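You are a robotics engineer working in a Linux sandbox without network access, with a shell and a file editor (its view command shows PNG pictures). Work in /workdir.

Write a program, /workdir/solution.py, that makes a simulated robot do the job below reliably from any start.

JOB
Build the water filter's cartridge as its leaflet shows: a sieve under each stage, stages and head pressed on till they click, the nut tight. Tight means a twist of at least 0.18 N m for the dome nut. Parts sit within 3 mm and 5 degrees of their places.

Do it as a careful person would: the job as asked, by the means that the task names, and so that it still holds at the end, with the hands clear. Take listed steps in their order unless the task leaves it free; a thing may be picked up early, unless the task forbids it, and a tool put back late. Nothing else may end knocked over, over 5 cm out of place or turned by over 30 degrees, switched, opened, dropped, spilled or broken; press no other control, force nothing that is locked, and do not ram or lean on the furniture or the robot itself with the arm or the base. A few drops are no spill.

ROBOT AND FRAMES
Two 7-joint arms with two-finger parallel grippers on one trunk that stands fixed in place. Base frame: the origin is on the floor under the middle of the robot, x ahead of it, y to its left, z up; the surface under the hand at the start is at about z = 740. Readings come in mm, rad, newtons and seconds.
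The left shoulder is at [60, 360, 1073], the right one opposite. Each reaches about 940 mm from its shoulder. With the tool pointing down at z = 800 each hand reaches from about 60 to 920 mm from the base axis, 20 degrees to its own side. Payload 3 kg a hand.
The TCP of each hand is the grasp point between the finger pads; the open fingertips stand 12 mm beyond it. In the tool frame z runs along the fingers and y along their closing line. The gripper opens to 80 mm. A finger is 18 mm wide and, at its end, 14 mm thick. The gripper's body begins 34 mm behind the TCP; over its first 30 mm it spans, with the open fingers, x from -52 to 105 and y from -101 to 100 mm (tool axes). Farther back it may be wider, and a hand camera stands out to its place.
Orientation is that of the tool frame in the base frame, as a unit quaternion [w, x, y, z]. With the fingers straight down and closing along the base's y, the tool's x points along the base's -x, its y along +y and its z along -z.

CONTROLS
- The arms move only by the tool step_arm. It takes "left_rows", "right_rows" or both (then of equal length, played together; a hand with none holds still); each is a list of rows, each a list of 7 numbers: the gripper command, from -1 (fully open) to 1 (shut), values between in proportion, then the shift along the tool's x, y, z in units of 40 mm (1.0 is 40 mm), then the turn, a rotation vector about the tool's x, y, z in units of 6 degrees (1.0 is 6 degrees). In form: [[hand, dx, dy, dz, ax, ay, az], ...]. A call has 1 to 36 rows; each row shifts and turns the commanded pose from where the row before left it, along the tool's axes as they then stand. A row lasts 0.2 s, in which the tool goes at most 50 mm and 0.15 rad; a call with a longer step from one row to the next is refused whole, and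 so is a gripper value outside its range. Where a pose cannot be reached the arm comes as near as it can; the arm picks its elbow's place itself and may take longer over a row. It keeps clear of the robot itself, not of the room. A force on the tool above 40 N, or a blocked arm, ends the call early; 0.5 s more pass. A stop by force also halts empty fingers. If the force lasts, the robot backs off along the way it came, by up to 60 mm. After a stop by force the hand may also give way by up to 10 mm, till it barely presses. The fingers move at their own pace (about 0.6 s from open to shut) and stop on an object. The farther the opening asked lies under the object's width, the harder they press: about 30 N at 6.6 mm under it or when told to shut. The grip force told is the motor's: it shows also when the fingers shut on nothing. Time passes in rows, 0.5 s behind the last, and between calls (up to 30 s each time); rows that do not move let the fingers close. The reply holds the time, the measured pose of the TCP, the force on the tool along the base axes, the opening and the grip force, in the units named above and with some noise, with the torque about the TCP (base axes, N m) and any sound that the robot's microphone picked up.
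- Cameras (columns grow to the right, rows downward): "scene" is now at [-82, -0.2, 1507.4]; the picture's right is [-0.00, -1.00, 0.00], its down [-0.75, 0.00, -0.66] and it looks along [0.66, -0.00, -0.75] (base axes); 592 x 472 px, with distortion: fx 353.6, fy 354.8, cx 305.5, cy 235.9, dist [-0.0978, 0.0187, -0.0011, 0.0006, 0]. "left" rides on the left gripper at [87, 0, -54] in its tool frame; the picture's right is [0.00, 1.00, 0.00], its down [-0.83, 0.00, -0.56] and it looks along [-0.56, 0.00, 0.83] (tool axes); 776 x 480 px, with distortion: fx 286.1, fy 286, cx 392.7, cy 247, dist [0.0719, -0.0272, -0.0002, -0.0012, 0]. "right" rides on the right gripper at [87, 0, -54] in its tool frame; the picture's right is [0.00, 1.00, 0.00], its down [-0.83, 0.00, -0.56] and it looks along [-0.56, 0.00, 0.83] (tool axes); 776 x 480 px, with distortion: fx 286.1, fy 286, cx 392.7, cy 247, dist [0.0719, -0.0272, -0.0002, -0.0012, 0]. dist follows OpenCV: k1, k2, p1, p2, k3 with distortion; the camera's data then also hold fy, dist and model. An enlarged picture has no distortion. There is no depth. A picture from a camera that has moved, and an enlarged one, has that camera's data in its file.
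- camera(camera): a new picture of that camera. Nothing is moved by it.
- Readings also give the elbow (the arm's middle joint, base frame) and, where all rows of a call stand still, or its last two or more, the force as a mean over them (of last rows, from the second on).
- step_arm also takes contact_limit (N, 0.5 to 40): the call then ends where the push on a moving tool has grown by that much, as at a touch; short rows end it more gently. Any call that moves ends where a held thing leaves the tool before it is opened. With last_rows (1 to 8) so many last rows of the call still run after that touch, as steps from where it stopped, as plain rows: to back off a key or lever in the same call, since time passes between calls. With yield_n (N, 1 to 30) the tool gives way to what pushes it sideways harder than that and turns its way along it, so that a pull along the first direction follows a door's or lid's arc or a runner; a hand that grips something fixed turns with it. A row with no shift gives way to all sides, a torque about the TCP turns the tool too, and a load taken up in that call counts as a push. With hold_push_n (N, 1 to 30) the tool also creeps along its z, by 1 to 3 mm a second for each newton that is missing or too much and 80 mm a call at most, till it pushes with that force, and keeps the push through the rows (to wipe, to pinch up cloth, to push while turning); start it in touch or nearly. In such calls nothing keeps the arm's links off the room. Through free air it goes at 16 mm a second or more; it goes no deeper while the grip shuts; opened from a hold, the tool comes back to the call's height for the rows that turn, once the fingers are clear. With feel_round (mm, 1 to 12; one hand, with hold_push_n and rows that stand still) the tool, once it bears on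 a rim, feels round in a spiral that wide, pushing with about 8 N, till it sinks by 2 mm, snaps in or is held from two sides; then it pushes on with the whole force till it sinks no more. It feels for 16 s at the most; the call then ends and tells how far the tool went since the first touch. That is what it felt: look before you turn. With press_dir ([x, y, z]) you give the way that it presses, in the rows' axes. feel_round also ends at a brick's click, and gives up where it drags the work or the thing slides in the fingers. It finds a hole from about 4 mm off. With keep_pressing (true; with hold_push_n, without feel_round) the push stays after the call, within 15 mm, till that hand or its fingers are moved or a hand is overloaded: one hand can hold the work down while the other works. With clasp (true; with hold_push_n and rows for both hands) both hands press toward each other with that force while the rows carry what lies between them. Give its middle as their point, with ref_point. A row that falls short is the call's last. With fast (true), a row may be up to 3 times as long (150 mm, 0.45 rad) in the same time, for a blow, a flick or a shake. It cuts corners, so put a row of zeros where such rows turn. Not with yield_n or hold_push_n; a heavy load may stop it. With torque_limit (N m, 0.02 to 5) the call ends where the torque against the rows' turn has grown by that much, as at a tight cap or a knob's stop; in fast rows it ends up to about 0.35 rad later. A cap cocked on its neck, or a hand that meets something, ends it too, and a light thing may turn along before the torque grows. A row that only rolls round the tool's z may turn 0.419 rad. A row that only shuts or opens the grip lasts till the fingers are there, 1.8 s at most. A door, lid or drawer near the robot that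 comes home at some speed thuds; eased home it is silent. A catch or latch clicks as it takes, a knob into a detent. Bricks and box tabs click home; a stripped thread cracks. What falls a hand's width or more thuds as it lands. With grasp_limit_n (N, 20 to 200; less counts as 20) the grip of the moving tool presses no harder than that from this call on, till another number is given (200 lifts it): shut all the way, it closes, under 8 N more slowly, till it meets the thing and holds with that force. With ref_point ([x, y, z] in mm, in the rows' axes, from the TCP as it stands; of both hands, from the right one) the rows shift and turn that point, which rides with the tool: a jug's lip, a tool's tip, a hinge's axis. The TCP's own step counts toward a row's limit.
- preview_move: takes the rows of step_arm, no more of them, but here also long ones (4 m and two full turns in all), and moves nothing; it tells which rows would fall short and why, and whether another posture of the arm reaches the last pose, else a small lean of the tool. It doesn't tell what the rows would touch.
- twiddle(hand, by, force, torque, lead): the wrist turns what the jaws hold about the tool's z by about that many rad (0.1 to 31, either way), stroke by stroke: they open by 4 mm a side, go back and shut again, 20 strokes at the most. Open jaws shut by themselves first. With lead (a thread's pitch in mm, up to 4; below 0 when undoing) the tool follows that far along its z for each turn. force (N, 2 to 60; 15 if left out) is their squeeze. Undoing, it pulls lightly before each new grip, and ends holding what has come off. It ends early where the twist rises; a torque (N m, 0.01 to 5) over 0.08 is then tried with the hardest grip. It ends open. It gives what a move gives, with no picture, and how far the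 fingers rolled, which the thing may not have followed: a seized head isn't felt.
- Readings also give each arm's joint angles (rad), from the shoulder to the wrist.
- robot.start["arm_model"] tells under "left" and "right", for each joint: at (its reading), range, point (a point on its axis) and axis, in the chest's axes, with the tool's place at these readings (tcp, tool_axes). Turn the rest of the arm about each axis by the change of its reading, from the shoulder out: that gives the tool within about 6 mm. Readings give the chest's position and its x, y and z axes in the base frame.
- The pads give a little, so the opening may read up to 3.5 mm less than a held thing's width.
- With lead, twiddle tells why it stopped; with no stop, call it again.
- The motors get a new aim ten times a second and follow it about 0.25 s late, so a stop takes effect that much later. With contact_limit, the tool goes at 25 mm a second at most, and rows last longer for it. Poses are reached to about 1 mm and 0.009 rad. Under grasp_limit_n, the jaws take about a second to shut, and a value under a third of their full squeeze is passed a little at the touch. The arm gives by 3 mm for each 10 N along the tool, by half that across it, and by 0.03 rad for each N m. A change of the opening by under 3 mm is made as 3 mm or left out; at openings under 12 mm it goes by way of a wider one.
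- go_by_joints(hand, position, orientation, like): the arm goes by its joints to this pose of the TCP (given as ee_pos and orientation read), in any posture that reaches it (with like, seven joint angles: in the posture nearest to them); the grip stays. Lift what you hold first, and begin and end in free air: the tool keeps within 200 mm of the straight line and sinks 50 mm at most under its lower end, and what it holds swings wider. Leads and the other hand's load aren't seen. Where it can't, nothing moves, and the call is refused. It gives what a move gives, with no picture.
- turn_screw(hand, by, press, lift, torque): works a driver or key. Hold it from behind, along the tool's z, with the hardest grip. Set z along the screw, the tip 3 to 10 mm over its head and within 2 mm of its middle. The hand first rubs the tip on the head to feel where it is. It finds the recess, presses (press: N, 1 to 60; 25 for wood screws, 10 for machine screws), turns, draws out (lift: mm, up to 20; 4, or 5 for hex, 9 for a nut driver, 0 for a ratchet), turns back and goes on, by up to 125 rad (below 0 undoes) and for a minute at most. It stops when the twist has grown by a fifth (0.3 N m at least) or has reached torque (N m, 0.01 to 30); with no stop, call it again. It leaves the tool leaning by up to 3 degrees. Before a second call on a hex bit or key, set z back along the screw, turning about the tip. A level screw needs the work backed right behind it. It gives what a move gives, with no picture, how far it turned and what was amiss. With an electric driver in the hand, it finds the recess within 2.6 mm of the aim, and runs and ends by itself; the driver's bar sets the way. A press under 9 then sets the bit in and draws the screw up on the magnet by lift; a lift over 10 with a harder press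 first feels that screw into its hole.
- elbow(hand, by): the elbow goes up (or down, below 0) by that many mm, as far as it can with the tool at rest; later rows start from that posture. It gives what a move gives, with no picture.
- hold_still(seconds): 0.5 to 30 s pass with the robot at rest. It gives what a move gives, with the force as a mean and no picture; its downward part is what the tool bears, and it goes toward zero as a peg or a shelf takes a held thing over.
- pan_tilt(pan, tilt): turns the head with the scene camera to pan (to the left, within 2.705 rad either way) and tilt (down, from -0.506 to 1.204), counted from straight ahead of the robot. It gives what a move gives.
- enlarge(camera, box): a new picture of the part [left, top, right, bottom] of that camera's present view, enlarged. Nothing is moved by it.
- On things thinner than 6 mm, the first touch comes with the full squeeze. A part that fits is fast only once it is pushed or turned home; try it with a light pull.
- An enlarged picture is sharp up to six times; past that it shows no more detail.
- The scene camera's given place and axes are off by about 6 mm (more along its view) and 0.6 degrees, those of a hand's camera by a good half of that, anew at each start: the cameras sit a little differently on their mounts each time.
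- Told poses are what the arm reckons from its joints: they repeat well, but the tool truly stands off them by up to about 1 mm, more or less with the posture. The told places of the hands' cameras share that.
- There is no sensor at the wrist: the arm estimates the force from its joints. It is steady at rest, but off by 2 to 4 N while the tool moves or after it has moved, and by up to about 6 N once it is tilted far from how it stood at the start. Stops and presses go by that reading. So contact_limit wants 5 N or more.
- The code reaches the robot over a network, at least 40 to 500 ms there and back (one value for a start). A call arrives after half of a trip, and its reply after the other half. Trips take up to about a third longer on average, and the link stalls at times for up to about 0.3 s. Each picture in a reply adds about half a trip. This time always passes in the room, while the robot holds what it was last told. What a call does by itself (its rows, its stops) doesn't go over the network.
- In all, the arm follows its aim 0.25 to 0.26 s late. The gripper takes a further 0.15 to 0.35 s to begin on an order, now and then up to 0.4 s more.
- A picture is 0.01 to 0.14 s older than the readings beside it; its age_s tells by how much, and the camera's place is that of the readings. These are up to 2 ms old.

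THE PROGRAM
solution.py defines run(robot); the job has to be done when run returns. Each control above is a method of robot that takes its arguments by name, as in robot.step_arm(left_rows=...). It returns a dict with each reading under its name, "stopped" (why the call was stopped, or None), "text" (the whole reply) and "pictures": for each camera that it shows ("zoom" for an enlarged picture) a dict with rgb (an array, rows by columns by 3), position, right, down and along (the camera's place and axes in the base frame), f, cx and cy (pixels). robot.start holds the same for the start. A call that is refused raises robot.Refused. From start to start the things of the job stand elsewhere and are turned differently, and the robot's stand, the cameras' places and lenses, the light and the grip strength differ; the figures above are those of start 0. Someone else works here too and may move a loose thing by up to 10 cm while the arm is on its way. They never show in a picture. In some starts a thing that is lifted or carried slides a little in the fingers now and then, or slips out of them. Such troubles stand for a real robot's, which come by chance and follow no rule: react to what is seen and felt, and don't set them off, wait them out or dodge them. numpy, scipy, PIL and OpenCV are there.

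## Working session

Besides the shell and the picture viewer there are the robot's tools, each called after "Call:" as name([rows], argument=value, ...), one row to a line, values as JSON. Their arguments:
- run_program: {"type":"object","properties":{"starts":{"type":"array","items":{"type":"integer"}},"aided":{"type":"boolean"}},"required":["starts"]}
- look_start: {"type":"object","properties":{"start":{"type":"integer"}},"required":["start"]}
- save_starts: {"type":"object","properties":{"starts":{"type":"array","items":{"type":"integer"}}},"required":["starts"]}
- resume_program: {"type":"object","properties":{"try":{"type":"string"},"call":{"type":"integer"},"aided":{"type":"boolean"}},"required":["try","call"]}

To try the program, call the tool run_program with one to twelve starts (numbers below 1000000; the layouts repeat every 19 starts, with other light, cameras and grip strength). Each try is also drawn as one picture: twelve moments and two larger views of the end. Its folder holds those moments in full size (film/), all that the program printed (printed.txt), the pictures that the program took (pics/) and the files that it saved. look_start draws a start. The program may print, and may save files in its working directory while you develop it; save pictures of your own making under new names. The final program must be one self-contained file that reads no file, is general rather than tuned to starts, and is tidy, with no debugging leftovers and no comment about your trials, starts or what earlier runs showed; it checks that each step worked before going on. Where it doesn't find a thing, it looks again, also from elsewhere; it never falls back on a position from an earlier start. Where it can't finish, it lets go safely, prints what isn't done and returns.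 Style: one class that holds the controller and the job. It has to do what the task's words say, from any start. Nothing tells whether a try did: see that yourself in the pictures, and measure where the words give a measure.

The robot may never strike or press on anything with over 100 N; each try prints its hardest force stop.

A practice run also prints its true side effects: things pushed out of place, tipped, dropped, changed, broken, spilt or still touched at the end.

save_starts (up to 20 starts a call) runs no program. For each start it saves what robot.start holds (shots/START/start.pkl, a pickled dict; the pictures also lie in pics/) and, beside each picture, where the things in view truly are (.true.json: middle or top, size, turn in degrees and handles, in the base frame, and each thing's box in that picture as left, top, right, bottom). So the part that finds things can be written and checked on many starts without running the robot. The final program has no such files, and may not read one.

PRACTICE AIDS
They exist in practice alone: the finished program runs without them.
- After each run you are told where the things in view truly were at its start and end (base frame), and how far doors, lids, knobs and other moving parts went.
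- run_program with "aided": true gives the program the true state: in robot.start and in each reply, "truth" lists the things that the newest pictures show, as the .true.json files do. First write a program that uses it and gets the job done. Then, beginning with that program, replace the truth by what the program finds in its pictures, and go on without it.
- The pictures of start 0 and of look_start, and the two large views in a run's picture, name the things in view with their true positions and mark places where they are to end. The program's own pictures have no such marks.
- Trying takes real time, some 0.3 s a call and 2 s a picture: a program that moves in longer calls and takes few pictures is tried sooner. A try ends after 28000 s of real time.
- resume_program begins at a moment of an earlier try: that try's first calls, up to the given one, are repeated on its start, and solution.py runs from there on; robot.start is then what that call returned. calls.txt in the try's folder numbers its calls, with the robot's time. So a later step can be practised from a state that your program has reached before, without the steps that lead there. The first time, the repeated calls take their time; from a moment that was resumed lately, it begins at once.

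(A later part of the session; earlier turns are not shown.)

Call:
run_program(starts=[102,112,98,99,1000,1003,1004,1008,1012,1013,1018,1011])

```text
start 102: the program ran to its end; ended at 946 s after 459 calls; force stops 0; side effects: none; picture: runs/028_start102/film.png
truly, at the start (base frame, mm): sieve disc middle [524.0, 148.0, 758.0], turned -13.0 degrees; sieve disc middle [622.0, 167.0, 758.0], turned -85.0 degrees; sieve disc middle [430.0, -194.0, 747.0], turned -108.0 degrees; sieve disc middle [700.0, 359.0, 747.0], turned 158.0 degrees; rubber seal middle [579.0, -183.0, 762.0], turned -85.0 degrees; ceramic dome middle [659.0, -399.0, 770.0], turned 146.0 degrees; clay bead stage middle [810.0, -310.0, 775.0], turned 94.0 degrees; sand stage middle [762.0, 133.0, 775.0], turned -54.0 degrees; zeolite stage middle [774.0, -103.0, 775.0], turned -150.0 degrees; carbon stage middle [732.0, 246.0, 775.0], turned 42.0 degrees; cartridge head middle [663.0, -165.0, 793.0], turned -85.0 degrees; dome nut middle [717.0, -257.0, 762.0], turned 149.0 degrees; mineral stone cage middle [651.0, -41.0, 784.0], turned -85.0 degrees; filter parts board middle [651.0, -41.0, 750.0], turned -85.0 degrees; syrup stand leaflet middle [903.0, 208.0, 873.0], turned -85.0 degrees
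truly, at the end (base frame, mm): sieve disc middle [652.0, -42.0, 844.0], turned -18.0 degrees; sieve disc middle [653.0, -42.0, 808.0], turned -103.0 degrees; sieve disc middle [652.0, -43.0, 914.0], turned 155.0 degrees; rubber seal middle [653.0, -41.0, 974.0], turned -74.0 degrees; ceramic dome middle [653.0, -41.0, 999.0], turned 165.0 degrees; clay bead stage middle [653.0, -42.0, 829.0], turned 123.0 degrees; sand stage middle [653.0, -42.0, 864.0], turned -73.0 degrees; zeolite stage middle [653.0, -42.0, 899.0], turned -139.0 degrees; carbon stage middle [653.0, -42.0, 934.0], turned 71.0 degrees; cartridge head middle [653.0, -42.0, 988.0], turned -108.0 degrees; dome nut middle [653.0, -42.0, 1032.0], turned -58.0 degrees
Setback: the left arm was stopped on its way.
Setback: the head left the hand.
Setback: the dome left the hand.
The cartridge is built.

start 112: the program ran to its end; ended at 873 s after 428 calls; force stops 1, the hardest at 40 N; side effects: none; picture: runs/028_start112/film.png
truly, at the start (base frame, mm): sieve disc middle [690.0, 77.0, 758.0], turned -86.0 degrees; sieve disc middle [679.0, 161.0, 758.0], turned -86.0 degrees; sieve disc middle [603.0, 101.0, 758.0], turned -86.0 degrees; sieve disc middle [527.0, 174.0, 753.0], turned -133.0 degrees; rubber seal middle [630.0, -188.0, 762.0], turned -86.0 degrees; ceramic dome middle [721.0, -329.0, 774.0], turned 88.0 degrees; clay bead stage middle [821.0, -372.0, 775.0], turned 89.0 degrees; sand stage middle [636.0, 305.0, 770.0], turned -106.0 degrees; zeolite stage middle [843.0, -266.0, 775.0], turned 68.0 degrees; carbon stage middle [788.0, 128.0, 775.0], turned 118.0 degrees; cartridge head middle [480.0, 93.0, 760.0], turned -178.0 degrees; dome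 nut middle [887.0, -192.0, 749.0], turned -94.0 degrees; mineral stone cage middle [704.0, -47.0, 784.0], turned -86.0 degrees; filter parts board middle [704.0, -47.0, 750.0], turned -86.0 degrees
truly, at the end (base frame, mm): sieve disc middle [705.0, -47.0, 808.0], turned -16.0 degrees; sieve disc middle [705.0, -47.0, 879.0], turned -105.0 degrees; sieve disc middle [706.0, -47.0, 844.0], turned -88.0 degrees; sieve disc middle [705.0, -47.0, 914.0], turned -124.0 degrees; rubber seal middle [706.0, -46.0, 974.0], turned -86.0 degrees; ceramic dome middle [706.0, -47.0, 999.0], turned 114.0 degrees; clay bead stage middle [706.0, -47.0, 829.0], turned 101.0 degrees; sand stage middle [706.0, -47.0, 864.0], turned -51.0 degrees; zeolite stage middle [706.0, -47.0, 899.0], turned 94.0 degrees; carbon stage middle [706.0, -47.0, 934.0], turned 101.0 degrees; cartridge head middle [706.0, -47.0, 988.0], turned 74.0 degrees; dome nut middle [899.0, -192.0, 750.0], turned -103.0 degrees
Setback: there is no clear way for the left arm.
Setback: the nut left the hand.
Setback: no hand can take the nut.
Setback: the nut is not where it was.
Setback: no hand can take the nut.
Setback: no hand can take the nut.
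Setback: no hand can take the nut.
Setback: the nut is not where it was.
Setback: no hand can take the nut.
Not done: fitting the nut, tightening the nut

start 98: the program ran to its end; ended at 838 s after 422 calls; force stops 0; side effects: none; picture: runs/028_start98/film.png
truly, at the start (base frame, mm): sieve disc middle [640.0, 162.0, 758.0], turned -87.0 degrees; sieve disc middle [643.0, 238.0, 758.0], turned -176.0 degrees; sieve disc middle [500.0, 190.0, 757.0], turned -119.0 degrees; sieve disc middle [599.0, 335.0, 758.0], turned -33.0 degrees; rubber seal middle [572.0, -101.0, 762.0], turned -87.0 degrees; ceramic dome middle [646.0, -188.0, 774.0], turned -87.0 degrees; clay bead stage middle [728.0, -334.0, 763.0], turned 122.0 degrees; sand stage middle [776.0, -79.0, 775.0], turned -4.0 degrees; zeolite stage middle [632.0, -279.0, 775.0], turned -5.0 degrees; carbon stage middle [733.0, 155.0, 775.0], turned -91.0 degrees; cartridge head middle [482.0, -165.0, 760.0], turned 6.0 degrees; dome nut middle [744.0, -155.0, 762.0], turned -134.0 degrees; mineral stone cage middle [651.0, 38.0, 784.0], turned -87.0 degrees; syrup stand leaflet middle [915.0, 275.0, 873.0], turned -87.0 degrees; filter parts board middle [651.0, 38.0, 750.0], turned -87.0 degrees; filter cartridge leaflet middle [934.0, -175.0, 873.0], turned -87.0 degrees
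truly, at the end (base frame, mm): sieve disc middle [654.0, 40.0, 844.0], turned -66.0 degrees; sieve disc middle [654.0, 39.0, 808.0], turned 170.0 degrees; sieve disc middle [654.0, 39.0, 879.0], turned 26.0 degrees; sieve disc middle [654.0, 39.0, 914.0], turned -63.0 degrees; rubber seal middle [655.0, 39.0, 974.0], turned -125.0 degrees; ceramic dome middle [654.0, 40.0, 999.0], turned -71.0 degrees; clay bead stage middle [654.0, 39.0, 829.0], turned 155.0 degrees; sand stage middle [654.0, 39.0, 864.0], turned 14.0 degrees; zeolite stage middle [654.0, 39.0, 899.0], turned -3.0 degrees; carbon stage middle [654.0, 39.0, 934.0], turned -122.0 degrees; cartridge head middle [654.0, 39.0, 988.0], turned 57.0 degrees; dome nut middle [654.0, 39.0, 1032.0], turned -66.0 degrees
The cartridge is built.

start 99: the program ran to its end; ended at 886 s after 476 calls; force stops 0; side effects: none; picture: runs/028_start99/film.png
truly, at the start (base frame, mm): sieve disc middle [650.0, 61.0, 758.0], turned -94.0 degrees; sieve disc middle [652.0, 146.0, 758.0], turned -94.0 degrees; sieve disc middle [397.0, 16.0, 747.0], turned -171.0 degrees; sieve disc middle [543.0, 201.0, 758.0], turned 153.0 degrees; rubber seal middle [550.0, -192.0, 762.0], turned -94.0 degrees; ceramic dome middle [728.0, -444.0, 762.0], turned -82.0 degrees; clay bead stage middle [591.0, -352.0, 775.0], turned -49.0 degrees; sand stage middle [779.0, -34.0, 775.0], turned -2.0 degrees; zeolite stage middle [723.0, -198.0, 775.0], turned -143.0 degrees; carbon stage middle [735.0, 139.0, 775.0], turned -100.0 degrees; cartridge head middle [389.0, -287.0, 760.0], turned 76.0 degrees; dome nut middle [456.0, -288.0, 748.0], turned -138.0 degrees; mineral stone cage middle [646.0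, -64.0, 784.0], turned -94.0 degrees; filter parts board middle [646.0, -64.0, 750.0], turned -94.0 degrees; filter cartridge leaflet middle [896.0, -334.0, 873.0], turned -96.0 degrees
truly, at the end (base frame, mm): sieve disc middle [649.0, -64.0, 808.0], turned -41.0 degrees; sieve disc middle [649.0, -64.0, 844.0], turned 34.0 degrees; sieve disc middle [649.0, -64.0, 879.0], turned 171.0 degrees; sieve disc middle [648.0, -64.0, 914.0], turned -179.0 degrees; rubber seal middle [648.0, -64.0, 974.0], turned -89.0 degrees; ceramic dome middle [649.0, -64.0, 999.0], turned -58.0 degrees; clay bead stage middle [648.0, -64.0, 829.0], turned -23.0 degrees; sand stage middle [648.0, -64.0, 864.0], turned 54.0 degrees; zeolite stage middle [648.0, -64.0, 899.0], turned -132.0 degrees; carbon stage middle [648.0, -64.0, 934.0], turned -123.0 degrees; cartridge head middle [648.0, -64.0, 988.0], turned 159.0 degrees; dome nut middle [648.0, -64.0, 1032.0], turned 129.0 degrees
Setback: the fingers did not close on the sieve.
Setback: the head left the hand.
The cartridge is built.

start 1000: the program ran to its end; ended at 1019 s after 498 calls; force stops 0; side effects: none; picture: runs/028_start1000/film.png
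truly, at the start (base frame, mm): sieve disc middle [684.0, 38.0, 758.0], turned -96.0 degrees; sieve disc middle [528.0, 76.0, 747.0], turned 133.0 degrees; sieve disc middle [603.0, 76.0, 758.0], turned -96.0 degrees; sieve disc middle [679.0, 239.0, 758.0], turned -164.0 degrees; rubber seal middle [579.0, -213.0, 762.0], turned -96.0 degrees; ceramic dome middle [630.0, -317.0, 774.0], turned -79.0 degrees; clay bead stage middle [524.0, -300.0, 775.0], turned 177.0 degrees; sand stage middle [767.0, 30.0, 775.0], turned -16.0 degrees; zeolite stage middle [789.0, -221.0, 775.0], turned 117.0 degrees; carbon stage middle [774.0, 269.0, 769.0], turned 18.0 degrees; cartridge head middle [665.0, -211.0, 793.0], turned -96.0 degrees; dome nut middle [641.0, -401.0, 762.0], turned 97.0 degrees; mineral stone cage middle [677.0, -87.0, 784.0], turned -96.0 degrees; filter parts board middle [677.0, -87.0, 750.0], turned -96.0 degrees; filter cartridge leaflet middle [927.0, -338.0, 873.0], turned -96.0 degrees
truly, at the end (base frame, mm): sieve disc middle [680.0, -85.0, 879.0], turned -12.0 degrees; sieve disc middle [679.0, -86.0, 914.0], turned 126.0 degrees; sieve disc middle [680.0, -85.0, 808.0], turned -107.0 degrees; sieve disc middle [680.0, -86.0, 844.0], turned 174.0 degrees; rubber seal middle [680.0, -85.0, 974.0], turned -141.0 degrees; ceramic dome middle [680.0, -85.0, 999.0], turned -30.0 degrees; clay bead stage middle [679.0, -86.0, 829.0], turned -161.0 degrees; sand stage middle [679.0, -86.0, 864.0], turned -53.0 degrees; zeolite stage middle [679.0, -86.0, 899.0], turned 168.0 degrees; carbon stage middle [679.0, -86.0, 934.0], turned -102.0 degrees; cartridge head middle [679.0, -86.0, 988.0], turned -122.0 degrees; dome nut middle [679.0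, -86.0, 1032.0], turned -78.0 degrees
Setback: no hand can take the sieve.
Setback: the sieve left the hand.
Setback: no hand can take the sieve.
Setback: the nut left the hand.
Setback: the nut is not where it was.
The cartridge is built.

start 1003: the program ran to its end; ended at 896 s after 437 calls; force stops 0; side effects: none; picture: runs/028_start1003/film.png
truly, at the start (base frame, mm): sieve disc middle [492.0, 136.0, 747.0], turned 171.0 degrees; sieve disc middle [647.0, 190.0, 758.0], turned -83.0 degrees; sieve disc middle [574.0, 125.0, 758.0], turned -83.0 degrees; sieve disc middle [659.0, 368.0, 747.0], turned 73.0 degrees; rubber seal middle [614.0, -162.0, 762.0], turned -83.0 degrees; ceramic dome middle [704.0, -349.0, 774.0], turned -9.0 degrees; clay bead stage middle [833.0, -374.0, 763.0], turned 179.0 degrees; sand stage middle [781.0, 121.0, 775.0], turned 60.0 degrees; zeolite stage middle [630.0, -257.0, 775.0], turned 117.0 degrees; carbon stage middle [779.0, 256.0, 775.0], turned -73.0 degrees; cartridge head middle [697.0, -142.0, 793.0], turned -83.0 degrees; dome nut middle [773.0, -304.0, 762.0], turned -108.0 degrees; mineral stone cage middle [682.0, -18.0, 784.0], turned -83.0 degrees; filter parts board middle [682.0, -18.0, 750.0], turned -83.0 degrees; syrup stand leaflet middle [926.0, 239.0, 873.0], turned -83.0 degrees
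truly, at the end (base frame, mm): sieve disc middle [676.0, -15.0, 879.0], turned 170.0 degrees; sieve disc middle [677.0, -15.0, 844.0], turned -99.0 degrees; sieve disc middle [677.0, -16.0, 808.0], turned -83.0 degrees; sieve disc middle [677.0, -15.0, 914.0], turned 44.0 degrees; rubber seal middle [677.0, -14.0, 974.0], turned -76.0 degrees; ceramic dome middle [677.0, -15.0, 999.0], turned 14.0 degrees; clay bead stage middle [678.0, -15.0, 829.0], turned -151.0 degrees; sand stage middle [678.0, -15.0, 864.0], turned 44.0 degrees; zeolite stage middle [678.0, -15.0, 899.0], turned 131.0 degrees; carbon stage middle [678.0, -15.0, 934.0], turned -91.0 degrees; cartridge head middle [678.0, -15.0, 988.0], turned -118.0 degrees; dome nut middle [678.0, -15.0, 1032.0], turned 57.0 degrees
Setback: the nut is not where it was.
The cartridge is built.

start 1004: the program ran to its end; ended at 1002 s after 487 calls; force stops 1, the hardest at 40 N; side effects: none; picture: runs/028_start1004/film.png
truly, at the start (base frame, mm): sieve disc middle [403.0, 92.0, 747.0], turned -78.0 degrees; sieve disc middle [605.0, 112.0, 758.0], turned -68.0 degrees; sieve disc middle [501.0, 101.0, 758.0], turned 3.0 degrees; sieve disc middle [562.0, 235.0, 758.0], turned -138.0 degrees; rubber seal middle [524.0, -193.0, 762.0], turned -91.0 degrees; ceramic dome middle [434.0, -317.0, 762.0], turned -135.0 degrees; clay bead stage middle [671.0, -394.0, 775.0], turned -177.0 degrees; sand stage middle [717.0, 163.0, 775.0], turned 30.0 degrees; zeolite stage middle [705.0, -283.0, 775.0], turned -117.0 degrees; carbon stage middle [705.0, 297.0, 770.0], turned 103.0 degrees; cartridge head middle [609.0, -184.0, 793.0], turned -91.0 degrees; dome nut middle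 [681.0, -160.0, 762.0], turned -137.0 degrees; mineral stone cage middle [611.0, -59.0, 784.0], turned -91.0 degrees; filter parts board middle [611.0, -59.0, 750.0], turned -91.0 degrees; syrup stand leaflet middle [889.0, 161.0, 873.0], turned -91.0 degrees; filter cartridge leaflet middle [888.0, -296.0, 873.0], turned -91.0 degrees
truly, at the end (base frame, mm): sieve disc middle [618.0, -57.0, 808.0], turned -76.0 degrees; sieve disc middle [620.0, -57.0, 844.0], turned -6.0 degrees; sieve disc middle [618.0, -58.0, 914.0], turned -161.0 degrees; rubber seal middle [619.0, -58.0, 974.0], turned -86.0 degrees; ceramic dome middle [619.0, -57.0, 999.0], turned -110.0 degrees; clay bead stage middle [619.0, -58.0, 829.0], turned -149.0 degrees; sand stage middle [619.0, -58.0, 864.0], turned 8.0 degrees; zeolite stage middle [619.0, -58.0, 899.0], turned -90.0 degrees; carbon stage middle [619.0, -58.0, 934.0], turned 155.0 degrees; cartridge head middle [619.0, -58.0, 988.0], turned -108.0 degrees; dome nut middle [619.0, -58.0, 1032.0], turned 115.0 degrees
Setback: the fingers did not close on the sieve.
Setback: the nut left the hand.
Setback: the nut left the hand.
The cartridge is built.

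start 1008: the program ran to its end; ended at 871 s after 466 calls; force stops 0; side effects: none; picture: runs/028_start1008/film.png
truly, at the start (base frame, mm): sieve disc middle [669.0, 40.0, 758.0], turned -95.0 degrees; sieve disc middle [671.0, 125.0, 758.0], turned -95.0 degrees; sieve disc middle [549.0, 99.0, 758.0], turned -109.0 degrees; sieve disc middle [617.0, 197.0, 758.0], turned -169.0 degrees; rubber seal middle [567.0, -212.0, 762.0], turned -95.0 degrees; ceramic dome middle [743.0, -238.0, 774.0], turned 90.0 degrees; clay bead stage middle [668.0, -459.0, 763.0], turned -131.0 degrees; sand stage middle [785.0, -110.0, 775.0], turned -171.0 degrees; zeolite stage middle [766.0, -348.0, 775.0], turned -173.0 degrees; carbon stage middle [743.0, 196.0, 775.0], turned -59.0 degrees; cartridge head middle [652.0, -210.0, 793.0], turned -95.0 degrees; dome nut middle [747.0, -454.0, 750.0], turned 163.0 degrees; mineral stone cage middle [663.0, -85.0, 784.0], turned -95.0 degrees; filter parts board middle [663.0, -85.0, 750.0], turned -95.0 degrees
truly, at the end (base frame, mm): sieve disc middle [668.0, -85.0, 808.0], turned -72.0 degrees; sieve disc middle [669.0, -86.0, 844.0], turned -102.0 degrees; sieve disc middle [668.0, -84.0, 879.0], turned -116.0 degrees; sieve disc middle [667.0, -85.0, 914.0], turned 170.0 degrees; rubber seal middle [669.0, -84.0, 974.0], turned -91.0 degrees; ceramic dome middle [669.0, -85.0, 999.0], turned 6.0 degrees; clay bead stage middle [668.0, -85.0, 829.0], turned -92.0 degrees; sand stage middle [668.0, -85.0, 864.0], turned -173.0 degrees; zeolite stage middle [668.0, -85.0, 899.0], turned -98.0 degrees; carbon stage middle [668.0, -85.0, 934.0], turned -81.0 degrees; cartridge head middle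 [668.0, -85.0, 988.0], turned -115.0 degrees; dome nut middle [668.0, -85.0, 1032.0], turned -90.0 degrees
Setback: the fingers did not close on the sieve.
Setback: the zeolite stage left the hand.
The cartridge is built.

start 1012: the program ran to its end; ended at 697 s after 399 calls; force stops 0; side effects: none; picture: runs/028_start1012/film.png
truly, at the start (base frame, mm): sieve disc middle [516.0, 161.0, 758.0], turned -96.0 degrees; sieve disc middle [610.0, 197.0, 758.0], turned 97.0 degrees; sieve disc middle [366.0, 138.0, 747.0], turned -82.0 degrees; sieve disc middle [626.0, 374.0, 747.0], turned 2.0 degrees; rubber seal middle [522.0, -124.0, 762.0], turned -91.0 degrees; ceramic dome middle [604.0, -360.0, 768.0], turned -9.0 degrees; clay bead stage middle [494.0, -264.0, 775.0], turned -149.0 degrees; sand stage middle [529.0, 252.0, 775.0], turned 102.0 degrees; zeolite stage middle [737.0, -146.0, 775.0], turned 173.0 degrees; carbon stage middle [690.0, 287.0, 775.0], turned -91.0 degrees; cartridge head middle [607.0, -116.0, 793.0], turned -91.0 degrees; dome nut middle [673.0, -366.0, 750.0], turned 116.0 degrees; filter cartridge leaflet middle [879.0, -221.0, 873.0], turned -91.0 degrees; mineral stone cage middle [609.0, 9.0, 784.0], turned -91.0 degrees; filter parts board middle [609.0, 9.0, 750.0], turned -91.0 degrees
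truly, at the end (base frame, mm): sieve disc middle [613.0, 10.0, 808.0], turned -68.0 degrees; sieve disc middle [613.0, 10.0, 844.0], turned 68.0 degrees; sieve disc middle [613.0, 10.0, 879.0], turned -85.0 degrees; sieve disc middle [612.0, 11.0, 914.0], turned 26.0 degrees; rubber seal middle [613.0, 10.0, 974.0], turned -84.0 degrees; ceramic dome middle [613.0, 11.0, 999.0], turned 24.0 degrees; clay bead stage middle [613.0, 10.0, 829.0], turned -130.0 degrees; sand stage middle [613.0, 10.0, 864.0], turned 84.0 degrees; zeolite stage middle [613.0, 10.0, 899.0], turned -169.0 degrees; carbon stage middle [613.0, 10.0, 934.0], turned -125.0 degrees; cartridge head middle [613.0, 10.0, 988.0], turned -103.0 degrees; dome nut middle [613.0, 10.0, 1032.0], turned -68.0 degrees
The cartridge is built.

start 1013: the program ran to its end; ended at 760 s after 422 calls; force stops 0; side effects: none; picture: runs/028_start1013/film.png
truly, at the start (base frame, mm): sieve disc middle [635.0, 87.0, 758.0], turned -92.0 degrees; sieve disc middle [634.0, 172.0, 758.0], turned -92.0 degrees; sieve disc middle [507.0, 143.0, 758.0], turned 15.0 degrees; sieve disc middle [531.0, 238.0, 758.0], turned -138.0 degrees; rubber seal middle [545.0, -170.0, 762.0], turned -92.0 degrees; ceramic dome middle [760.0, -131.0, 774.0], turned -159.0 degrees; clay bead stage middle [743.0, -317.0, 775.0], turned 120.0 degrees; sand stage middle [736.0, 75.0, 775.0], turned 69.0 degrees; zeolite stage middle [645.0, -260.0, 775.0], turned -95.0 degrees; carbon stage middle [738.0, 274.0, 775.0], turned -27.0 degrees; cartridge head middle [630.0, -163.0, 793.0], turned -92.0 degrees; dome nut middle [491.0, -306.0, 762.0], turned 121.0 degrees; mineral stone cage middle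 [635.0, -38.0, 784.0], turned -92.0 degrees; filter parts board middle [635.0, -38.0, 750.0], turned -92.0 degrees; filter cartridge leaflet middle [900.0, -274.0, 873.0], turned -92.0 degrees; syrup stand leaflet middle [918.0, 176.0, 873.0], turned -92.0 degrees
truly, at the end (base frame, mm): sieve disc middle [631.0, -42.0, 879.0], turned -67.0 degrees; sieve disc middle [631.0, -42.0, 808.0], turned -114.0 degrees; sieve disc middle [631.0, -43.0, 844.0], turned 6.0 degrees; sieve disc middle [632.0, -42.0, 914.0], turned -161.0 degrees; rubber seal middle [633.0, -42.0, 974.0], turned -93.0 degrees; ceramic dome middle [631.0, -43.0, 999.0], turned -150.0 degrees; clay bead stage middle [632.0, -42.0, 829.0], turned 146.0 degrees; sand stage middle [632.0, -42.0, 864.0], turned 45.0 degrees; zeolite stage middle [632.0, -42.0, 899.0], turned -115.0 degrees; carbon stage middle [632.0, -42.0, 934.0], turned -65.0 degrees; cartridge head middle [632.0, -42.0, 988.0], turned -115.0 degrees; dome nut middle [632.0, -42.0, 1032.0], turned -62.0 degrees
The cartridge is built.

start 1018: the program ran to its end; ended at 886 s after 430 calls; force stops 0; side effects: none; picture: runs/028_start1018/film.png
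truly, at the start (base frame, mm): sieve disc middle [657.0, 61.0, 758.0], turned -88.0 degrees; sieve disc middle [671.0, 132.0, 758.0], turned -10.0 degrees; sieve disc middle [495.0, 138.0, 747.0], turned -140.0 degrees; sieve disc middle [570.0, 160.0, 758.0], turned 172.0 degrees; rubber seal middle [588.0, -203.0, 762.0], turned -88.0 degrees; ceramic dome middle [785.0, 2.0, 774.0], turned 168.0 degrees; clay bead stage middle [514.0, -283.0, 769.0], turned 106.0 degrees; sand stage middle [804.0, -100.0, 775.0], turned 92.0 degrees; zeolite stage middle [665.0, -384.0, 775.0], turned 78.0 degrees; carbon stage middle [691.0, 263.0, 775.0], turned -47.0 degrees; cartridge head middle [673.0, -189.0, 793.0], turned -88.0 degrees; dome nut middle [782.0, -417.0, 753.0], turned 95.0 degrees; mineral stone cage middle [667.0, -64.0, 784.0], turned -88.0 degrees; filter parts board middle [667.0, -64.0, 750.0], turned -88.0 degrees; filter cartridge leaflet middle [950.0, -278.0, 873.0], turned -88.0 degrees
truly, at the end (base frame, mm): sieve disc middle [671.0, -61.0, 808.0], turned -73.0 degrees; sieve disc middle [670.0, -63.0, 844.0], turned 3.0 degrees; sieve disc middle [669.0, -62.0, 914.0], turned -160.0 degrees; sieve disc middle [669.0, -63.0, 879.0], turned 151.0 degrees; rubber seal middle [670.0, -62.0, 974.0], turned -93.0 degrees; ceramic dome middle [670.0, -62.0, 999.0], turned -170.0 degrees; clay bead stage middle [670.0, -63.0, 829.0], turned 130.0 degrees; sand stage middle [670.0, -63.0, 864.0], turned 88.0 degrees; zeolite stage middle [670.0, -63.0, 899.0], turned 103.0 degrees; carbon stage middle [670.0, -63.0, 934.0], turned -69.0 degrees; cartridge head middle [670.0, -63.0, 988.0], turned -124.0 degrees; dome nut middle [670.0, -63.0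, 1032.0], turned -96.0 degrees
The cartridge is built.

start 1011: the program ran to its end; ended at 952 s after 449 calls; force stops 0; side effects: none; picture: runs/028_start1011/film.png
truly, at the start (base frame, mm): sieve disc middle [650.0, 61.0, 758.0], turned -94.0 degrees; sieve disc middle [652.0, 146.0, 758.0], turned -94.0 degrees; sieve disc middle [397.0, 16.0, 747.0], turned -171.0 degrees; sieve disc middle [543.0, 201.0, 758.0], turned 153.0 degrees; rubber seal middle [550.0, -192.0, 762.0], turned -94.0 degrees; ceramic dome middle [728.0, -444.0, 762.0], turned -82.0 degrees; clay bead stage middle [591.0, -352.0, 775.0], turned -49.0 degrees; sand stage middle [779.0, -34.0, 775.0], turned -2.0 degrees; zeolite stage middle [723.0, -198.0, 775.0], turned -143.0 degrees; carbon stage middle [735.0, 139.0, 775.0], turned -100.0 degrees; cartridge head middle [389.0, -287.0, 760.0], turned 76.0 degrees; dome nut middle [456.0, -288.0, 748.0], turned -138.0 degrees; mineral stone cage middle [646.0, -64.0, 784.0], turned -94.0 degrees; filter parts board middle [646.0, -64.0, 750.0], turned -94.0 degrees
truly, at the end (base frame, mm): sieve disc middle [649.0, -62.0, 808.0], turned -37.0 degrees; sieve disc middle [648.0, -62.0, 844.0], turned 34.0 degrees; sieve disc middle [648.0, -62.0, 879.0], turned 170.0 degrees; sieve disc middle [648.0, -63.0, 914.0], turned 132.0 degrees; rubber seal middle [649.0, -63.0, 974.0], turned -90.0 degrees; ceramic dome middle [649.0, -62.0, 999.0], turned -58.0 degrees; clay bead stage middle [648.0, -63.0, 829.0], turned -23.0 degrees; sand stage middle [648.0, -63.0, 864.0], turned 55.0 degrees; zeolite stage middle [648.0, -63.0, 899.0], turned -116.0 degrees; carbon stage middle [648.0, -63.0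, 934.0], turned -121.0 degrees; cartridge head middle [648.0, -63.0, 988.0], turned 164.0 degrees; dome nut middle [648.0, -63.0, 1032.0], turned 117.0 degrees
Setback: the fingers did not close on the sieve.
The cartridge is built.
```

```bash
cd /workdir; grep -n "board" runs/028_start112/log.txt | cut -c1-200; grep "nut" runs/028_start112/log.txt | head -4 | cut -c1-150; awk '/start_nut/{f=1} f' runs/028_start112/log.txt | grep -v "survey\|398\.\|399\.\|400\.\|114[89]\.\|115[01]\.\|check_top\|tower#\|go_by" | cut -c1-190 | head -60
```

```text
6:[9s c6]  board (np.float64(141.65711975097656), np.float64(340.0899963378906), 0) [701.7 -47.3] 4.2 [(array([866.1, 195.4]), 4.2), (array([ 906.4, -259.6]), 5.2)]
26:[58s c31]  board (np.float64(141.64422607421875), np.float64(340.15631103515625), 0) [703.2 -47.7] 4.1 [(array([865. , 194.4]), 4.1), (array([ 906.5, -260.5]), 5.1)]
[61s c47]   seek#23 hunt nut mark 0.68 score 1380 at [ 877.6 -193.   752.8] tilt 112.6 vs guess [-6.2  2.7 12.8]
[636s c326] start_nut nut
[636s c328] pick nut
[636s c328]  plan nut ('right', 'w', 41.5, 'open', 49, 'lean', 30, 'slope', 30, 'heading', -180, 'tilt', 90, 'spare', 0) 0.8s
[636s c326] start_nut nut
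[636s c328] pick nut
[636s c328]  plan nut ('right', 'w', 41.5, 'open', 49, 'lean', 30, 'slope', 30, 'heading', -180, 'tilt', 90, 'spare', 0) 0.8s
[644s c329]     step r 23  [ 850.3 -194.1  810.1] F [ 0.8  1.  -2.9] Mz -0.08 -0.02 w 49.6 0  
[644s c330]   seek#69 inspect nut mark 0.72 score 1655 at [ 877.2 -192.1  752. ] tilt 110.5 vs guess [-0.4  1.  -0.8]
[648s c331]     step r 1  [ 861.1 -193.3  788.6] F [ 0.4 -0.7 -3.1] Mz -0.08 0.06 w 49.6 0  
[649s c332]     step r 1  [ 862.9 -192.9  787.8] F [ 1.3  0.9 -1.7] Mz -0.09 -0.02 w 49.6 0  
[651s c333]     step r 8 {'contact_limit': 9} [ 881.3 -192.   757.5] F [ 1.1  0.2 -0.9] Mz -0.09 0.07 w 49.6 0  
[652s c334]     step r 1  [ 881.4 -191.9  760.2] F [-0.1 -0.3 -1.8] Mz -0.09 0.07 w 27.0 3  stopped in row 1 (right hand): the force on the tool passed its limit at 40 N (the readings are fr
[654s c335]     step r 5  [ 881.6 -191.4  808.7] F [ 0.6 -1.  -0.7] Mz -0.09 0.24 w 0.0 27  
[654s c335] !! pick the nut left the hand
[655s c336]     step r 1  [ 881.7 -191.5  808.8] F [ 0.6 -1.3  0. ] Mz -0.09 0.26 w 22.0 0  
[660s c337]     step r 23  [ 401.2 -452.5 1098. ] F [ 1.   0.  -1.2] Mz -0.04 0.06 w 22.0 0  
[664s c338]     step r 12  [ 706.4  -49.4 1082.3] F [ 1.6  0.  -1.4] Mz -0.06 0.09 w 60.0 0  
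[674s c342]     step r 12  [ 401.1 -452.4 1098. ] F [ 2.2  0.3 -1.3] Mz -0.1 0.01 w 60.0 0  
[674s c342] start_nut nut
[679s c349]   seek#73 hunt nut mark 0.64 score 808 at [ 888.9 -189.6  749.8] tilt 81.3 vs guess [ 2.5 11.1  9.8]
[686s c350]     step l 8  [ 395.9  447.3 1101.4] F [-0.6  0.7 -0.7] Mz 0.04 0.11 w 79.6 0  
[688s c351]     step r 6  [ 401.5 -452.3 1098.5] F [ 1.  -0.1 -2.7] Mz -0.04 0.07 w 80.0 0  
[688s c351] pick nut
[688s c351]  plan nut None 2.6s
[688s c351] !! pick no hand can take the nut
[693s c352]     step r 12  [ 706.7  -48.6 1081.6] F [ 0.6  0.1 -0.1] Mz -0.04 0.09 w 60.0 0  
[704s c356] start_nut nut
[704s c358] pick nut
[704s c358]  plan nut ('right', 'w', 41.7, 'open', 50, 'lean', 110, 'slope', 47, 'heading', -13, 'tilt', 60, 'spare', 0) 4.5s
[712s c359]     step r 11  [ 648.7  -53.3 1090. ] F [ 3.   1.3 -1.4] Mz -0.02 0.07 w 50.0 0  
[712s c360]   seek#77 inspect nut mark 0.55 score 1167 at [ 642.5  -54.9 1040.2] tilt 23.0 vs guess [-57.3   1.9 -16.2]
[712s c361]   seek#78 inspect nut mark 0.22 score 3 at [2054.  -484.8  756.2] tilt 31.8 vs guess [1411.5 -429.9 -284. ]
[712s c361] !! pick the nut is not where it was
[721s c362]     step r 11  [ 401.3 -452.1 1098.5] F [ 1.3 -0.3 -1.7] Mz -0.01 -0.04 w 50.0 0  
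[725s c363]     step r 12  [ 707.5  -50.7 1081.3] F [-1.2  1.6 -0.8] Mz 0.01 0.01 w 60.0 0  
[736s c367]     step r 12  [ 402.3 -452.6 1097.9] F [ 0.1  1.3 -0.8] Mz -0.05 -0.03 w 60.0 0  
[736s c367] start_nut nut
[742s c374]   seek#82 hunt nut mark 0.64 score 846 at [ 889.2 -189.5  748.8] tilt 81.1 vs guess [ 0.3 13.8  8.8]
[748s c375]     step l 8  [ 395.9  447.6 1101.4] F [-0.2 -0.4 -0.5] Mz 0.02 0.01 w 79.6 0  
[751s c376]     step r 6  [ 402.5 -452.8 1098.6] F [ 1.9  0.  -0.1] Mz -0.05 0.06 w 80.0 0  
[751s c376] pick nut
[751s c376]  plan nut None 2.7s
[751s c376] !! pick no hand can take the nut
[758s c377]     step r 12  [ 707.9  -50.7 1081.8] F [1.3 1.  0.2] Mz -0.03 0.06 w 60.0 0  
[769s c381]     step r 12  [ 402.2 -452.8 1098.5] F [ 1.2 -0.5 -0.9] Mz 0.01 0.1 w 60.0 0  
[769s c381] start_nut nut
[774s c388]   seek#86 hunt nut mark 0.64 score 822 at [ 888.6 -189.5  750. ] tilt 81.3 vs guess [-0.3 11.3 10. ]
[781s c389]     step l 8  [ 395.5  447.5 1101.7] F [-0.1  0.5 -0.1] Mz -0.02 -0.01 w 79.6 0  
[783s c390]     step r 6  [ 401.2 -453.7 1098.6] F [ 0.8 -0.4 -0.8] Mz 0.02 -0.01 w 80.0 0  
[783s c390] pick nut
[783s c390]  plan nut None 2.6s
[783s c390] !! pick no hand can take the nut
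[789s c391]     step r 12  [ 707.3  -49.4 1081.4] F [ 0.3  0.5 -1.1] Mz 0.03 -0.02 w 60.0 0  
[800s c395]     step r 12  [ 401.9 -452.6 1098.7] F [ 1.6  0.7 -0.5] Mz 0.06 0.11 w 60.0 0  
[800s c395] start_nut nut
[806s c402]   seek#90 hunt nut mark 0.65 score 851 at [ 889.  -189.4  749.3] tilt 81.3 vs guess [ 0.1 13.9  9.3]
[813s c403]     step l 8  [ 396.7  446.6 1102.1] F [-1.4  2.  -0.7] Mz 0.0 -0.07 w 79.6 0  
[816s c404]     step r 6  [ 402.4 -452.5 1098.5] F [-0.3 -0.3  0.6] Mz -0.02 0.01 w 80.0 0  
[816s c404] pick nut
[816s c404]  plan nut None 2.6s
[816s c404] !! pick no hand can take the nut
[822s c405]     step r 12  [ 707.5  -50.3 1083.5] F [ 0.2 -0.1 -0.1] Mz -0.04 0.05 w 60.0 0  
[833s c409]     step r 12  [ 402.3 -452.2 1098.4] F [-0.4  0.  -0.3] Mz -0.12 0.04 w 60.0 0  
```

```bash
cd /workdir && for s in 112 1004; do echo == $s; grep -B5 -A4 "40 N\|limit of\|exceed\|too high" runs/028_start$s/log.txt | cut -c1-230 | head -24; done; for s in 99 1004 1008 1011; do echo == $s; grep -B6 "did not close on the sieve" runs/028_start$s/log.txt | cut -c1-170; done
```

```text
== 112
[644s c329]     step r 23  [ 850.3 -194.1  810.1] F [ 0.8  1.  -2.9] Mz -0.08 -0.02 w 49.6 0  
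[644s c330]   seek#69 inspect nut mark 0.72 score 1655 at [ 877.2 -192.1  752. ] tilt 110.5 vs guess [-0.4  1.  -0.8]
[648s c331]     step r 1  [ 861.1 -193.3  788.6] F [ 0.4 -0.7 -3.1] Mz -0.08 0.06 w 49.6 0  
[649s c332]     step r 1  [ 862.9 -192.9  787.8] F [ 1.3  0.9 -1.7] Mz -0.09 -0.02 w 49.6 0  
[651s c333]     step r 8 {'contact_limit': 9} [ 881.3 -192.   757.5] F [ 1.1  0.2 -0.9] Mz -0.09 0.07 w 49.6 0  
[652s c334]     step r 1  [ 881.4 -191.9  760.2] F [-0.1 -0.3 -1.8] Mz -0.09 0.07 w 27.0 3  stopped in row 1 (right hand): the force on the tool passed its limit at 40 N (the readings are from after the stop)
[654s c335]     step r 5  [ 881.6 -191.4  808.7] F [ 0.6 -1.  -0.7] Mz -0.09 0.24 w 0.0 27  
[654s c335] !! pick the nut left the hand
[655s c336]     step r 1  [ 881.7 -191.5  808.8] F [ 0.6 -1.3  0. ] Mz -0.09 0.26 w 22.0 0  
[660s c337]     step r 23  [ 401.2 -452.5 1098. ] F [ 1.   0.  -1.2] Mz -0.04 0.06 w 22.0 0  
== 1004
[341s c152]     step l 11  [403.5  92.1 813.1] F [-0.4  1.2  1. ] Mz -0.01 -0.02 w 32.5 0  
[341s c153]   seek#39 inspect sieve mark 0.80 score 1983 at [403.7  91.6 740.3] tilt 0.2 vs guess [ 0.3 -1.7  0.2]
[344s c154]     step l 1  [404.2  90.7 788.4] F [0.1 1.1 0.4] Mz -0.04 -0.06 w 32.5 0  
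[346s c155]     step l 1  [403.2  92.3 790.1] F [-0.3  1.5  1. ] Mz 0.0 -0.06 w 32.5 0  
[348s c156]     step l 8 {'contact_limit': 9} [403.7  92.5 755.3] F [0.9 1.8 2.4] Mz -0.02 -0.06 w 32.5 0  
[349s c157]     step l 1  [403.5  92.7 755.5] F [ 0.4  0.3 -0.8] Mz -0.04 -0.06 w 18.5 0  stopped in row 1 (left hand): the force on the tool passed its limit at 40 N (the readings are from after the stop)
[349s c157] !! pick the fingers did not close on the sieve
[351s c158]     step l 1  [403.5  92.6 755.4] F [ 0.3  0.3 -0.7] Mz -0.04 -0.06 w 40.3 0  
[353s c159]     step l 6  [403.4  92.9 814.8] F [ 0.6 -0.3 -1.3] Mz 0.0 -0.07 w 40.3 0  
[356s c160]     step l 11  [ 399.3  450.9 1098.4] F [-0.9 -0.6  1.6] Mz -0.21 -0.09 w 40.3 0  
== 99
[379s c187]  plan sieve ('left', 'w', 11.0, 'open', 33, 'lean', 0, 'slope', 1, 'heading', -15, 'tilt', None, 'spare', 0) 0.1s
[382s c188]     step l 9  [542.7 199.9 827.3] F [-0.1 -0.6 -0.6] Mz -0.1 0.18 w 33.1 0  
[382s c189]   seek#51 inspect sieve mark 0.85 score 2285 at [543.1 200.2 753.2] tilt 0.7 vs guess [-0.2 -0.3  1. ]
[384s c190]     step l 1  [543.1 200.3 803.7] F [-0.6 -1.5  0.4] Mz 0.04 0.24 w 33.1 0  
[386s c191]     step l 7 {'contact_limit': 9} [543.2 200.7 769. ] F [-1.   0.4  0.2] Mz 0.02 0.26 w 33.1 0  
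[387s c192]     step l 1  [543.2 200.7 768.6] F [-1.1  0.4  0.2] Mz 0.07 0.26 w 0.0 22  
[387s c192] !! pick the fingers did not close on the sieve
== 1004
[341s c152]     step l 11  [403.5  92.1 813.1] F [-0.4  1.2  1. ] Mz -0.01 -0.02 w 32.5 0  
[341s c153]   seek#39 inspect sieve mark 0.80 score 1983 at [403.7  91.6 740.3] tilt 0.2 vs guess [ 0.3 -1.7  0.2]
[344s c154]     step l 1  [404.2  90.7 788.4] F [0.1 1.1 0.4] Mz -0.04 -0.06 w 32.5 0  
[346s c155]     step l 1  [403.2  92.3 790.1] F [-0.3  1.5  1. ] Mz 0.0 -0.06 w 32.5 0  
[348s c156]     step l 8 {'contact_limit': 9} [403.7  92.5 755.3] F [0.9 1.8 2.4] Mz -0.02 -0.06 w 32.5 0  
[349s c157]     step l 1  [403.5  92.7 755.5] F [ 0.4  0.3 -0.8] Mz -0.04 -0.06 w 18.5 0  stopped in row 1 (left hand): the force on the tool passed its limit at 40 N (th
[349s c157] !! pick the fingers did not close on the sieve
== 1008
[201s c96]   seek#31 inspect sieve mark 0.82 score 2109 at [672.1 124.  752.2] tilt 0.2 vs guess [ 0.8 -0.  -0.1]
[205s c97]     step l 1  [670.6 125.3 801.4] F [ 0.1 -0.3 -0.5] Mz 0.07 0.1 w 32.9 0  
[206s c98]     step l 1  [671.  124.4 801.9] F [ 0.1  0.6 -1.5] Mz 0.01 0.1 w 32.9 0  
[207s c99]     step l 1  [672.1 124.6 801.7] F [-0.8  0.6 -0.5] Mz 0.04 0.09 w 32.9 0  
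[209s c100]     step l 8 {'contact_limit': 9} [672.  124.7 767.1] F [-0.5  0.   0.7] Mz 0.24 0.09 w 32.9 0  
[210s c101]     step l 1  [671.9 124.7 767.1] F [-0.5 -0.1  0.8] Mz 0.25 0.1 w 0.0 29  
[210s c101] !! pick the fingers did not close on the sieve
== 1011
[199s c70]     step l 12  [649.2  61.9 828.4] F [ 0.1 -0.6  1.6] Mz -0.1 0.04 w 32.9 0  
[199s c71]   seek#31 inspect sieve mark 0.81 score 2038 at [650.3  61.  752.5] tilt 0.2 vs guess [ 0.1  0.1 -0.3]
[202s c72]     step l 1  [649.2  59.8 804.2] F [-0.3 -1.1 -0.1] Mz -0.07 0.04 w 32.9 0  
[203s c73]     step l 1  [649.8  61.  801.7] F [-0.8 -1.2 -1.2] Mz -0.08 0.05 w 32.9 0  
[206s c74]     step l 8 {'contact_limit': 9} [649.6  60.2 766.9] F [ 0.1 -0.2  0.2] Mz -0.1 0.01 w 32.9 0  
[207s c75]     step l 1  [649.6  60.6 767. ] F [ 0.2 -0.6  0.1] Mz -0.1 0.01 w 0.0 24  
[207s c75] !! pick the fingers did not close on the sieve
```

```bash
cd /workdir && for s in 99 1004 1008 1011; do echo == $s; grep -A40 "did not close on the sieve" runs/028_start$s/log.txt | grep "gone\|hunt\|inspect" | head -3| cut -c1-150; done; echo; grep -B9 -A1 "no hand can\|nut is not where" runs/028_start1000/log.txt | grep -v " step \|go_by" | cut -c1-170; echo; grep -B12 "nut is not where" runs/028_start1003/log.txt | grep -v " step \|go_by"| cut -c1-170; echo; grep "check_top .* mark 0.[4-9]" runs/02[68]*/log.txt | cut -c6-190
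```

```text
== 99
[392s c197] !gone sieve [542.8 200.3 753.7]
[397s c202]   seek#52 hunt sieve mark 0.85 score 2428 at [589.7 168.4 751.1] tilt 0.3 vs guess [ 4.1 -1.5 -0.9]
[407s c206]   seek#53 inspect sieve mark 0.85 score 2227 at [588.5 168.8 752.3] tilt 0.4 vs guess [-1.1  0.3  0.2]
== 1004
[360s c164]   seek#40 inspect sieve mark 0.80 score 1972 at [404.8  92.  740.2] tilt 0.4 vs guess [ 1.2  0.4 -0.2]
[397s c184]   seek#44 inspect zeolite stage mark 0.75 score 7742 at [ 705.6 -282.8  752.3] tilt 0.1 vs guess [0.1 0.4 0.2]
== 1008
[217s c106] !gone sieve [672.  124.  752.3]
[222s c111]   seek#32 hunt sieve mark 0.74 score 1949 at [728.4  52.7 748.3] tilt 0.4 vs guess [ 6.1 -3.6 -3.7]
[236s c115]   seek#33 inspect sieve mark 0.82 score 2077 at [726.8  55.5 752.2] tilt 0.4 vs guess [-0.1  2.   0.1]
== 1011
[214s c80] !gone sieve [650.3  61.1 752.6]
[219s c85]   seek#32 hunt sieve mark 0.72 score 1821 at [713.7  57.2 749.5] tilt 0.9 vs guess [ 4.1 -6.3 -2.5]
[231s c89]   seek#33 inspect sieve mark 0.79 score 1940 at [712.6  57.6 752.7] tilt 0.1 vs guess [-0.  -0.4  0.3]

[300s c139] DONE press_on sand stage
[306s c141] lay_in sieve
[306s c143] pick sieve
[306s c143]  plan sieve None 0.2s
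[306s c143] !! pick no hand can take the sieve
[306s c143] check_top sieve
--
[451s c219] DONE press_on zeolite stage
[456s c221] lay_in sieve
[456s c223] pick sieve
[456s c223]  plan sieve None 0.3s
[456s c223] !! pick no hand can take the sieve
[456s c223] check_top sieve
--
[721s c357]  tower#87 dome [678.9 -85.5 976.2] 0.76
[721s c358]   seek#88 check_top nut mark 0.28 score 282 at [ 671.7  -85.8 1049.4] tilt 128.4 vs guess [-7.3 -0.2 28. ]
[721s c359]   seek#89 check_top nut mark 0.49 score 568 at [ 676.8  -84.8 1034.2] tilt 15.0 vs guess [-2.1  0.7  5. ]
[732s c360] start_nut nut
[732s c362] pick nut
[732s c362]  plan nut ('right', 'w', 19.0, 'open', 41, 'lean', 0, 'slope', 15, 'heading', 14, 'tilt', 0, 'spare', 0) 0.5s
[738s c364]   seek#90 inspect nut mark 0.27 score 60 at [ 668.   -83.8 1055.1] tilt 144.2 vs guess [-8.8  1.  20.9]
[738s c364] !! pick the nut is not where it was

[599s c297]   conf#63 is_seated dome mark 0.82 at [682.2 -17.4 976.6] tilt 0.8 vs guess [-0.6 -0.2  0.2] 1
[599s c297] DONE lay_in dome
[602s c298] start_nut nut
[602s c300] pick nut
[602s c300]  plan nut ('right', 'w', 19.0, 'open', 41, 'lean', 0, 'slope', 0, 'heading', 72, 'tilt', None, 'spare', 0) 0.1s
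[606s c302]   seek#64 inspect nut mark 0.08 score 0 at [ 782.4 -286.7  753.1] tilt 8.2 vs guess [10.3 16.1  1. ]
[606s c302] !! pick the nut is not where it was

026_start82/log.txt:[595s c333]   seek#72 check_top dome mark 0.44 score 938 at [ 677.2  -33.1 1033.5] tilt 123.2 vs guess [36.8  7.1 44.2]
026_start82/log.txt:[595s c335]   seek#74 check_top dome mark 0.40 score 876 at [ 628.6  -64.4 1044.3] tilt 68.7 vs guess [-11.8 -24.2  28.5]
026_start82/log.txt:[595s c336]   seek#75 check_top dome mark 0.41 score 997 at [ 611.1  -48.8 1053.3] tilt 66.8 vs guess [-29.3  -8.6  24.3]
026_start82/log.txt:[628s c350]   seek#83 check_top dome mark 0.41 score 920 at [ 615.3  -57.  1048.2] tilt 47.8 vs guess [-25.1 -16.7  19. ]
026_start93/log.txt:[1510s c655]   seek#232 check_top nut mark 0.40 score 413 at [ 708.8  -47.2 1057. ] tilt 132.7 vs guess [-1.7 -0.6 27.9]
028_start1000/log.txt:[721s c359]   seek#89 check_top nut mark 0.49 score 568 at [ 676.8  -84.8 1034.2] tilt 15.0 vs guess [-2.1  0.7  5. ]
028_start1004/log.txt:[766s c376]   seek#75 check_top nut mark 0.41 score 465 at [ 636.2  -66.4 1040.3] tilt 133.7 vs guess [17.4 -9.1 19.2]
028_start102/log.txt:[664s c323]   seek#74 check_top dome mark 0.41 score 744 at [ 647.7  -67.8 1059.4] tilt 84.6 vs guess [ -5.1 -27.2  30.1]
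028_start112/log.txt:[664s c340]   seek#71 check_top nut mark 0.41 score 538 at [ 705.   -39.9 1042.3] tilt 134.8 vs guess [-2.   6.7 21.9]
028_start112/log.txt:[693s c354]   seek#75 check_top nut mark 0.41 score 548 at [ 702.7  -41.4 1043.2] tilt 122.5 vs guess [-4.5  5.5 23. ]
028_start112/log.txt:[693s c355]   seek#76 check_top nut mark 0.42 score 697 at [ 699.7  -56.8 1056.4] tilt 153.6 vs guess [-7.4 -9.8 28.4]
028_start112/log.txt:[789s c393]   seek#88 check_top nut mark 0.42 score 589 at [ 704.3  -43.  1044. ] tilt 125.2 vs guess [-2.7  4.6 21.9]
028_start112/log.txt:[789s c394]   seek#89 check_top nut mark 0.40 score 627 at [ 687.7  -52.  1064.1] tilt 144.1 vs guess [-19.4  -4.4  34.2]
028_start112/log.txt:[822s c408]   seek#93 check_top nut mark 0.43 score 604 at [ 697.7  -44.5 1049.8] tilt 122.7 vs guess [-9.1  3.  20.4]
028_start112/log.txt:[848s c418]   seek#97 check_top nut mark 0.40 score 592 at [ 701.9  -54.8 1053. ] tilt 135.6 vs guess [-5.  -7.9 24.3]
```

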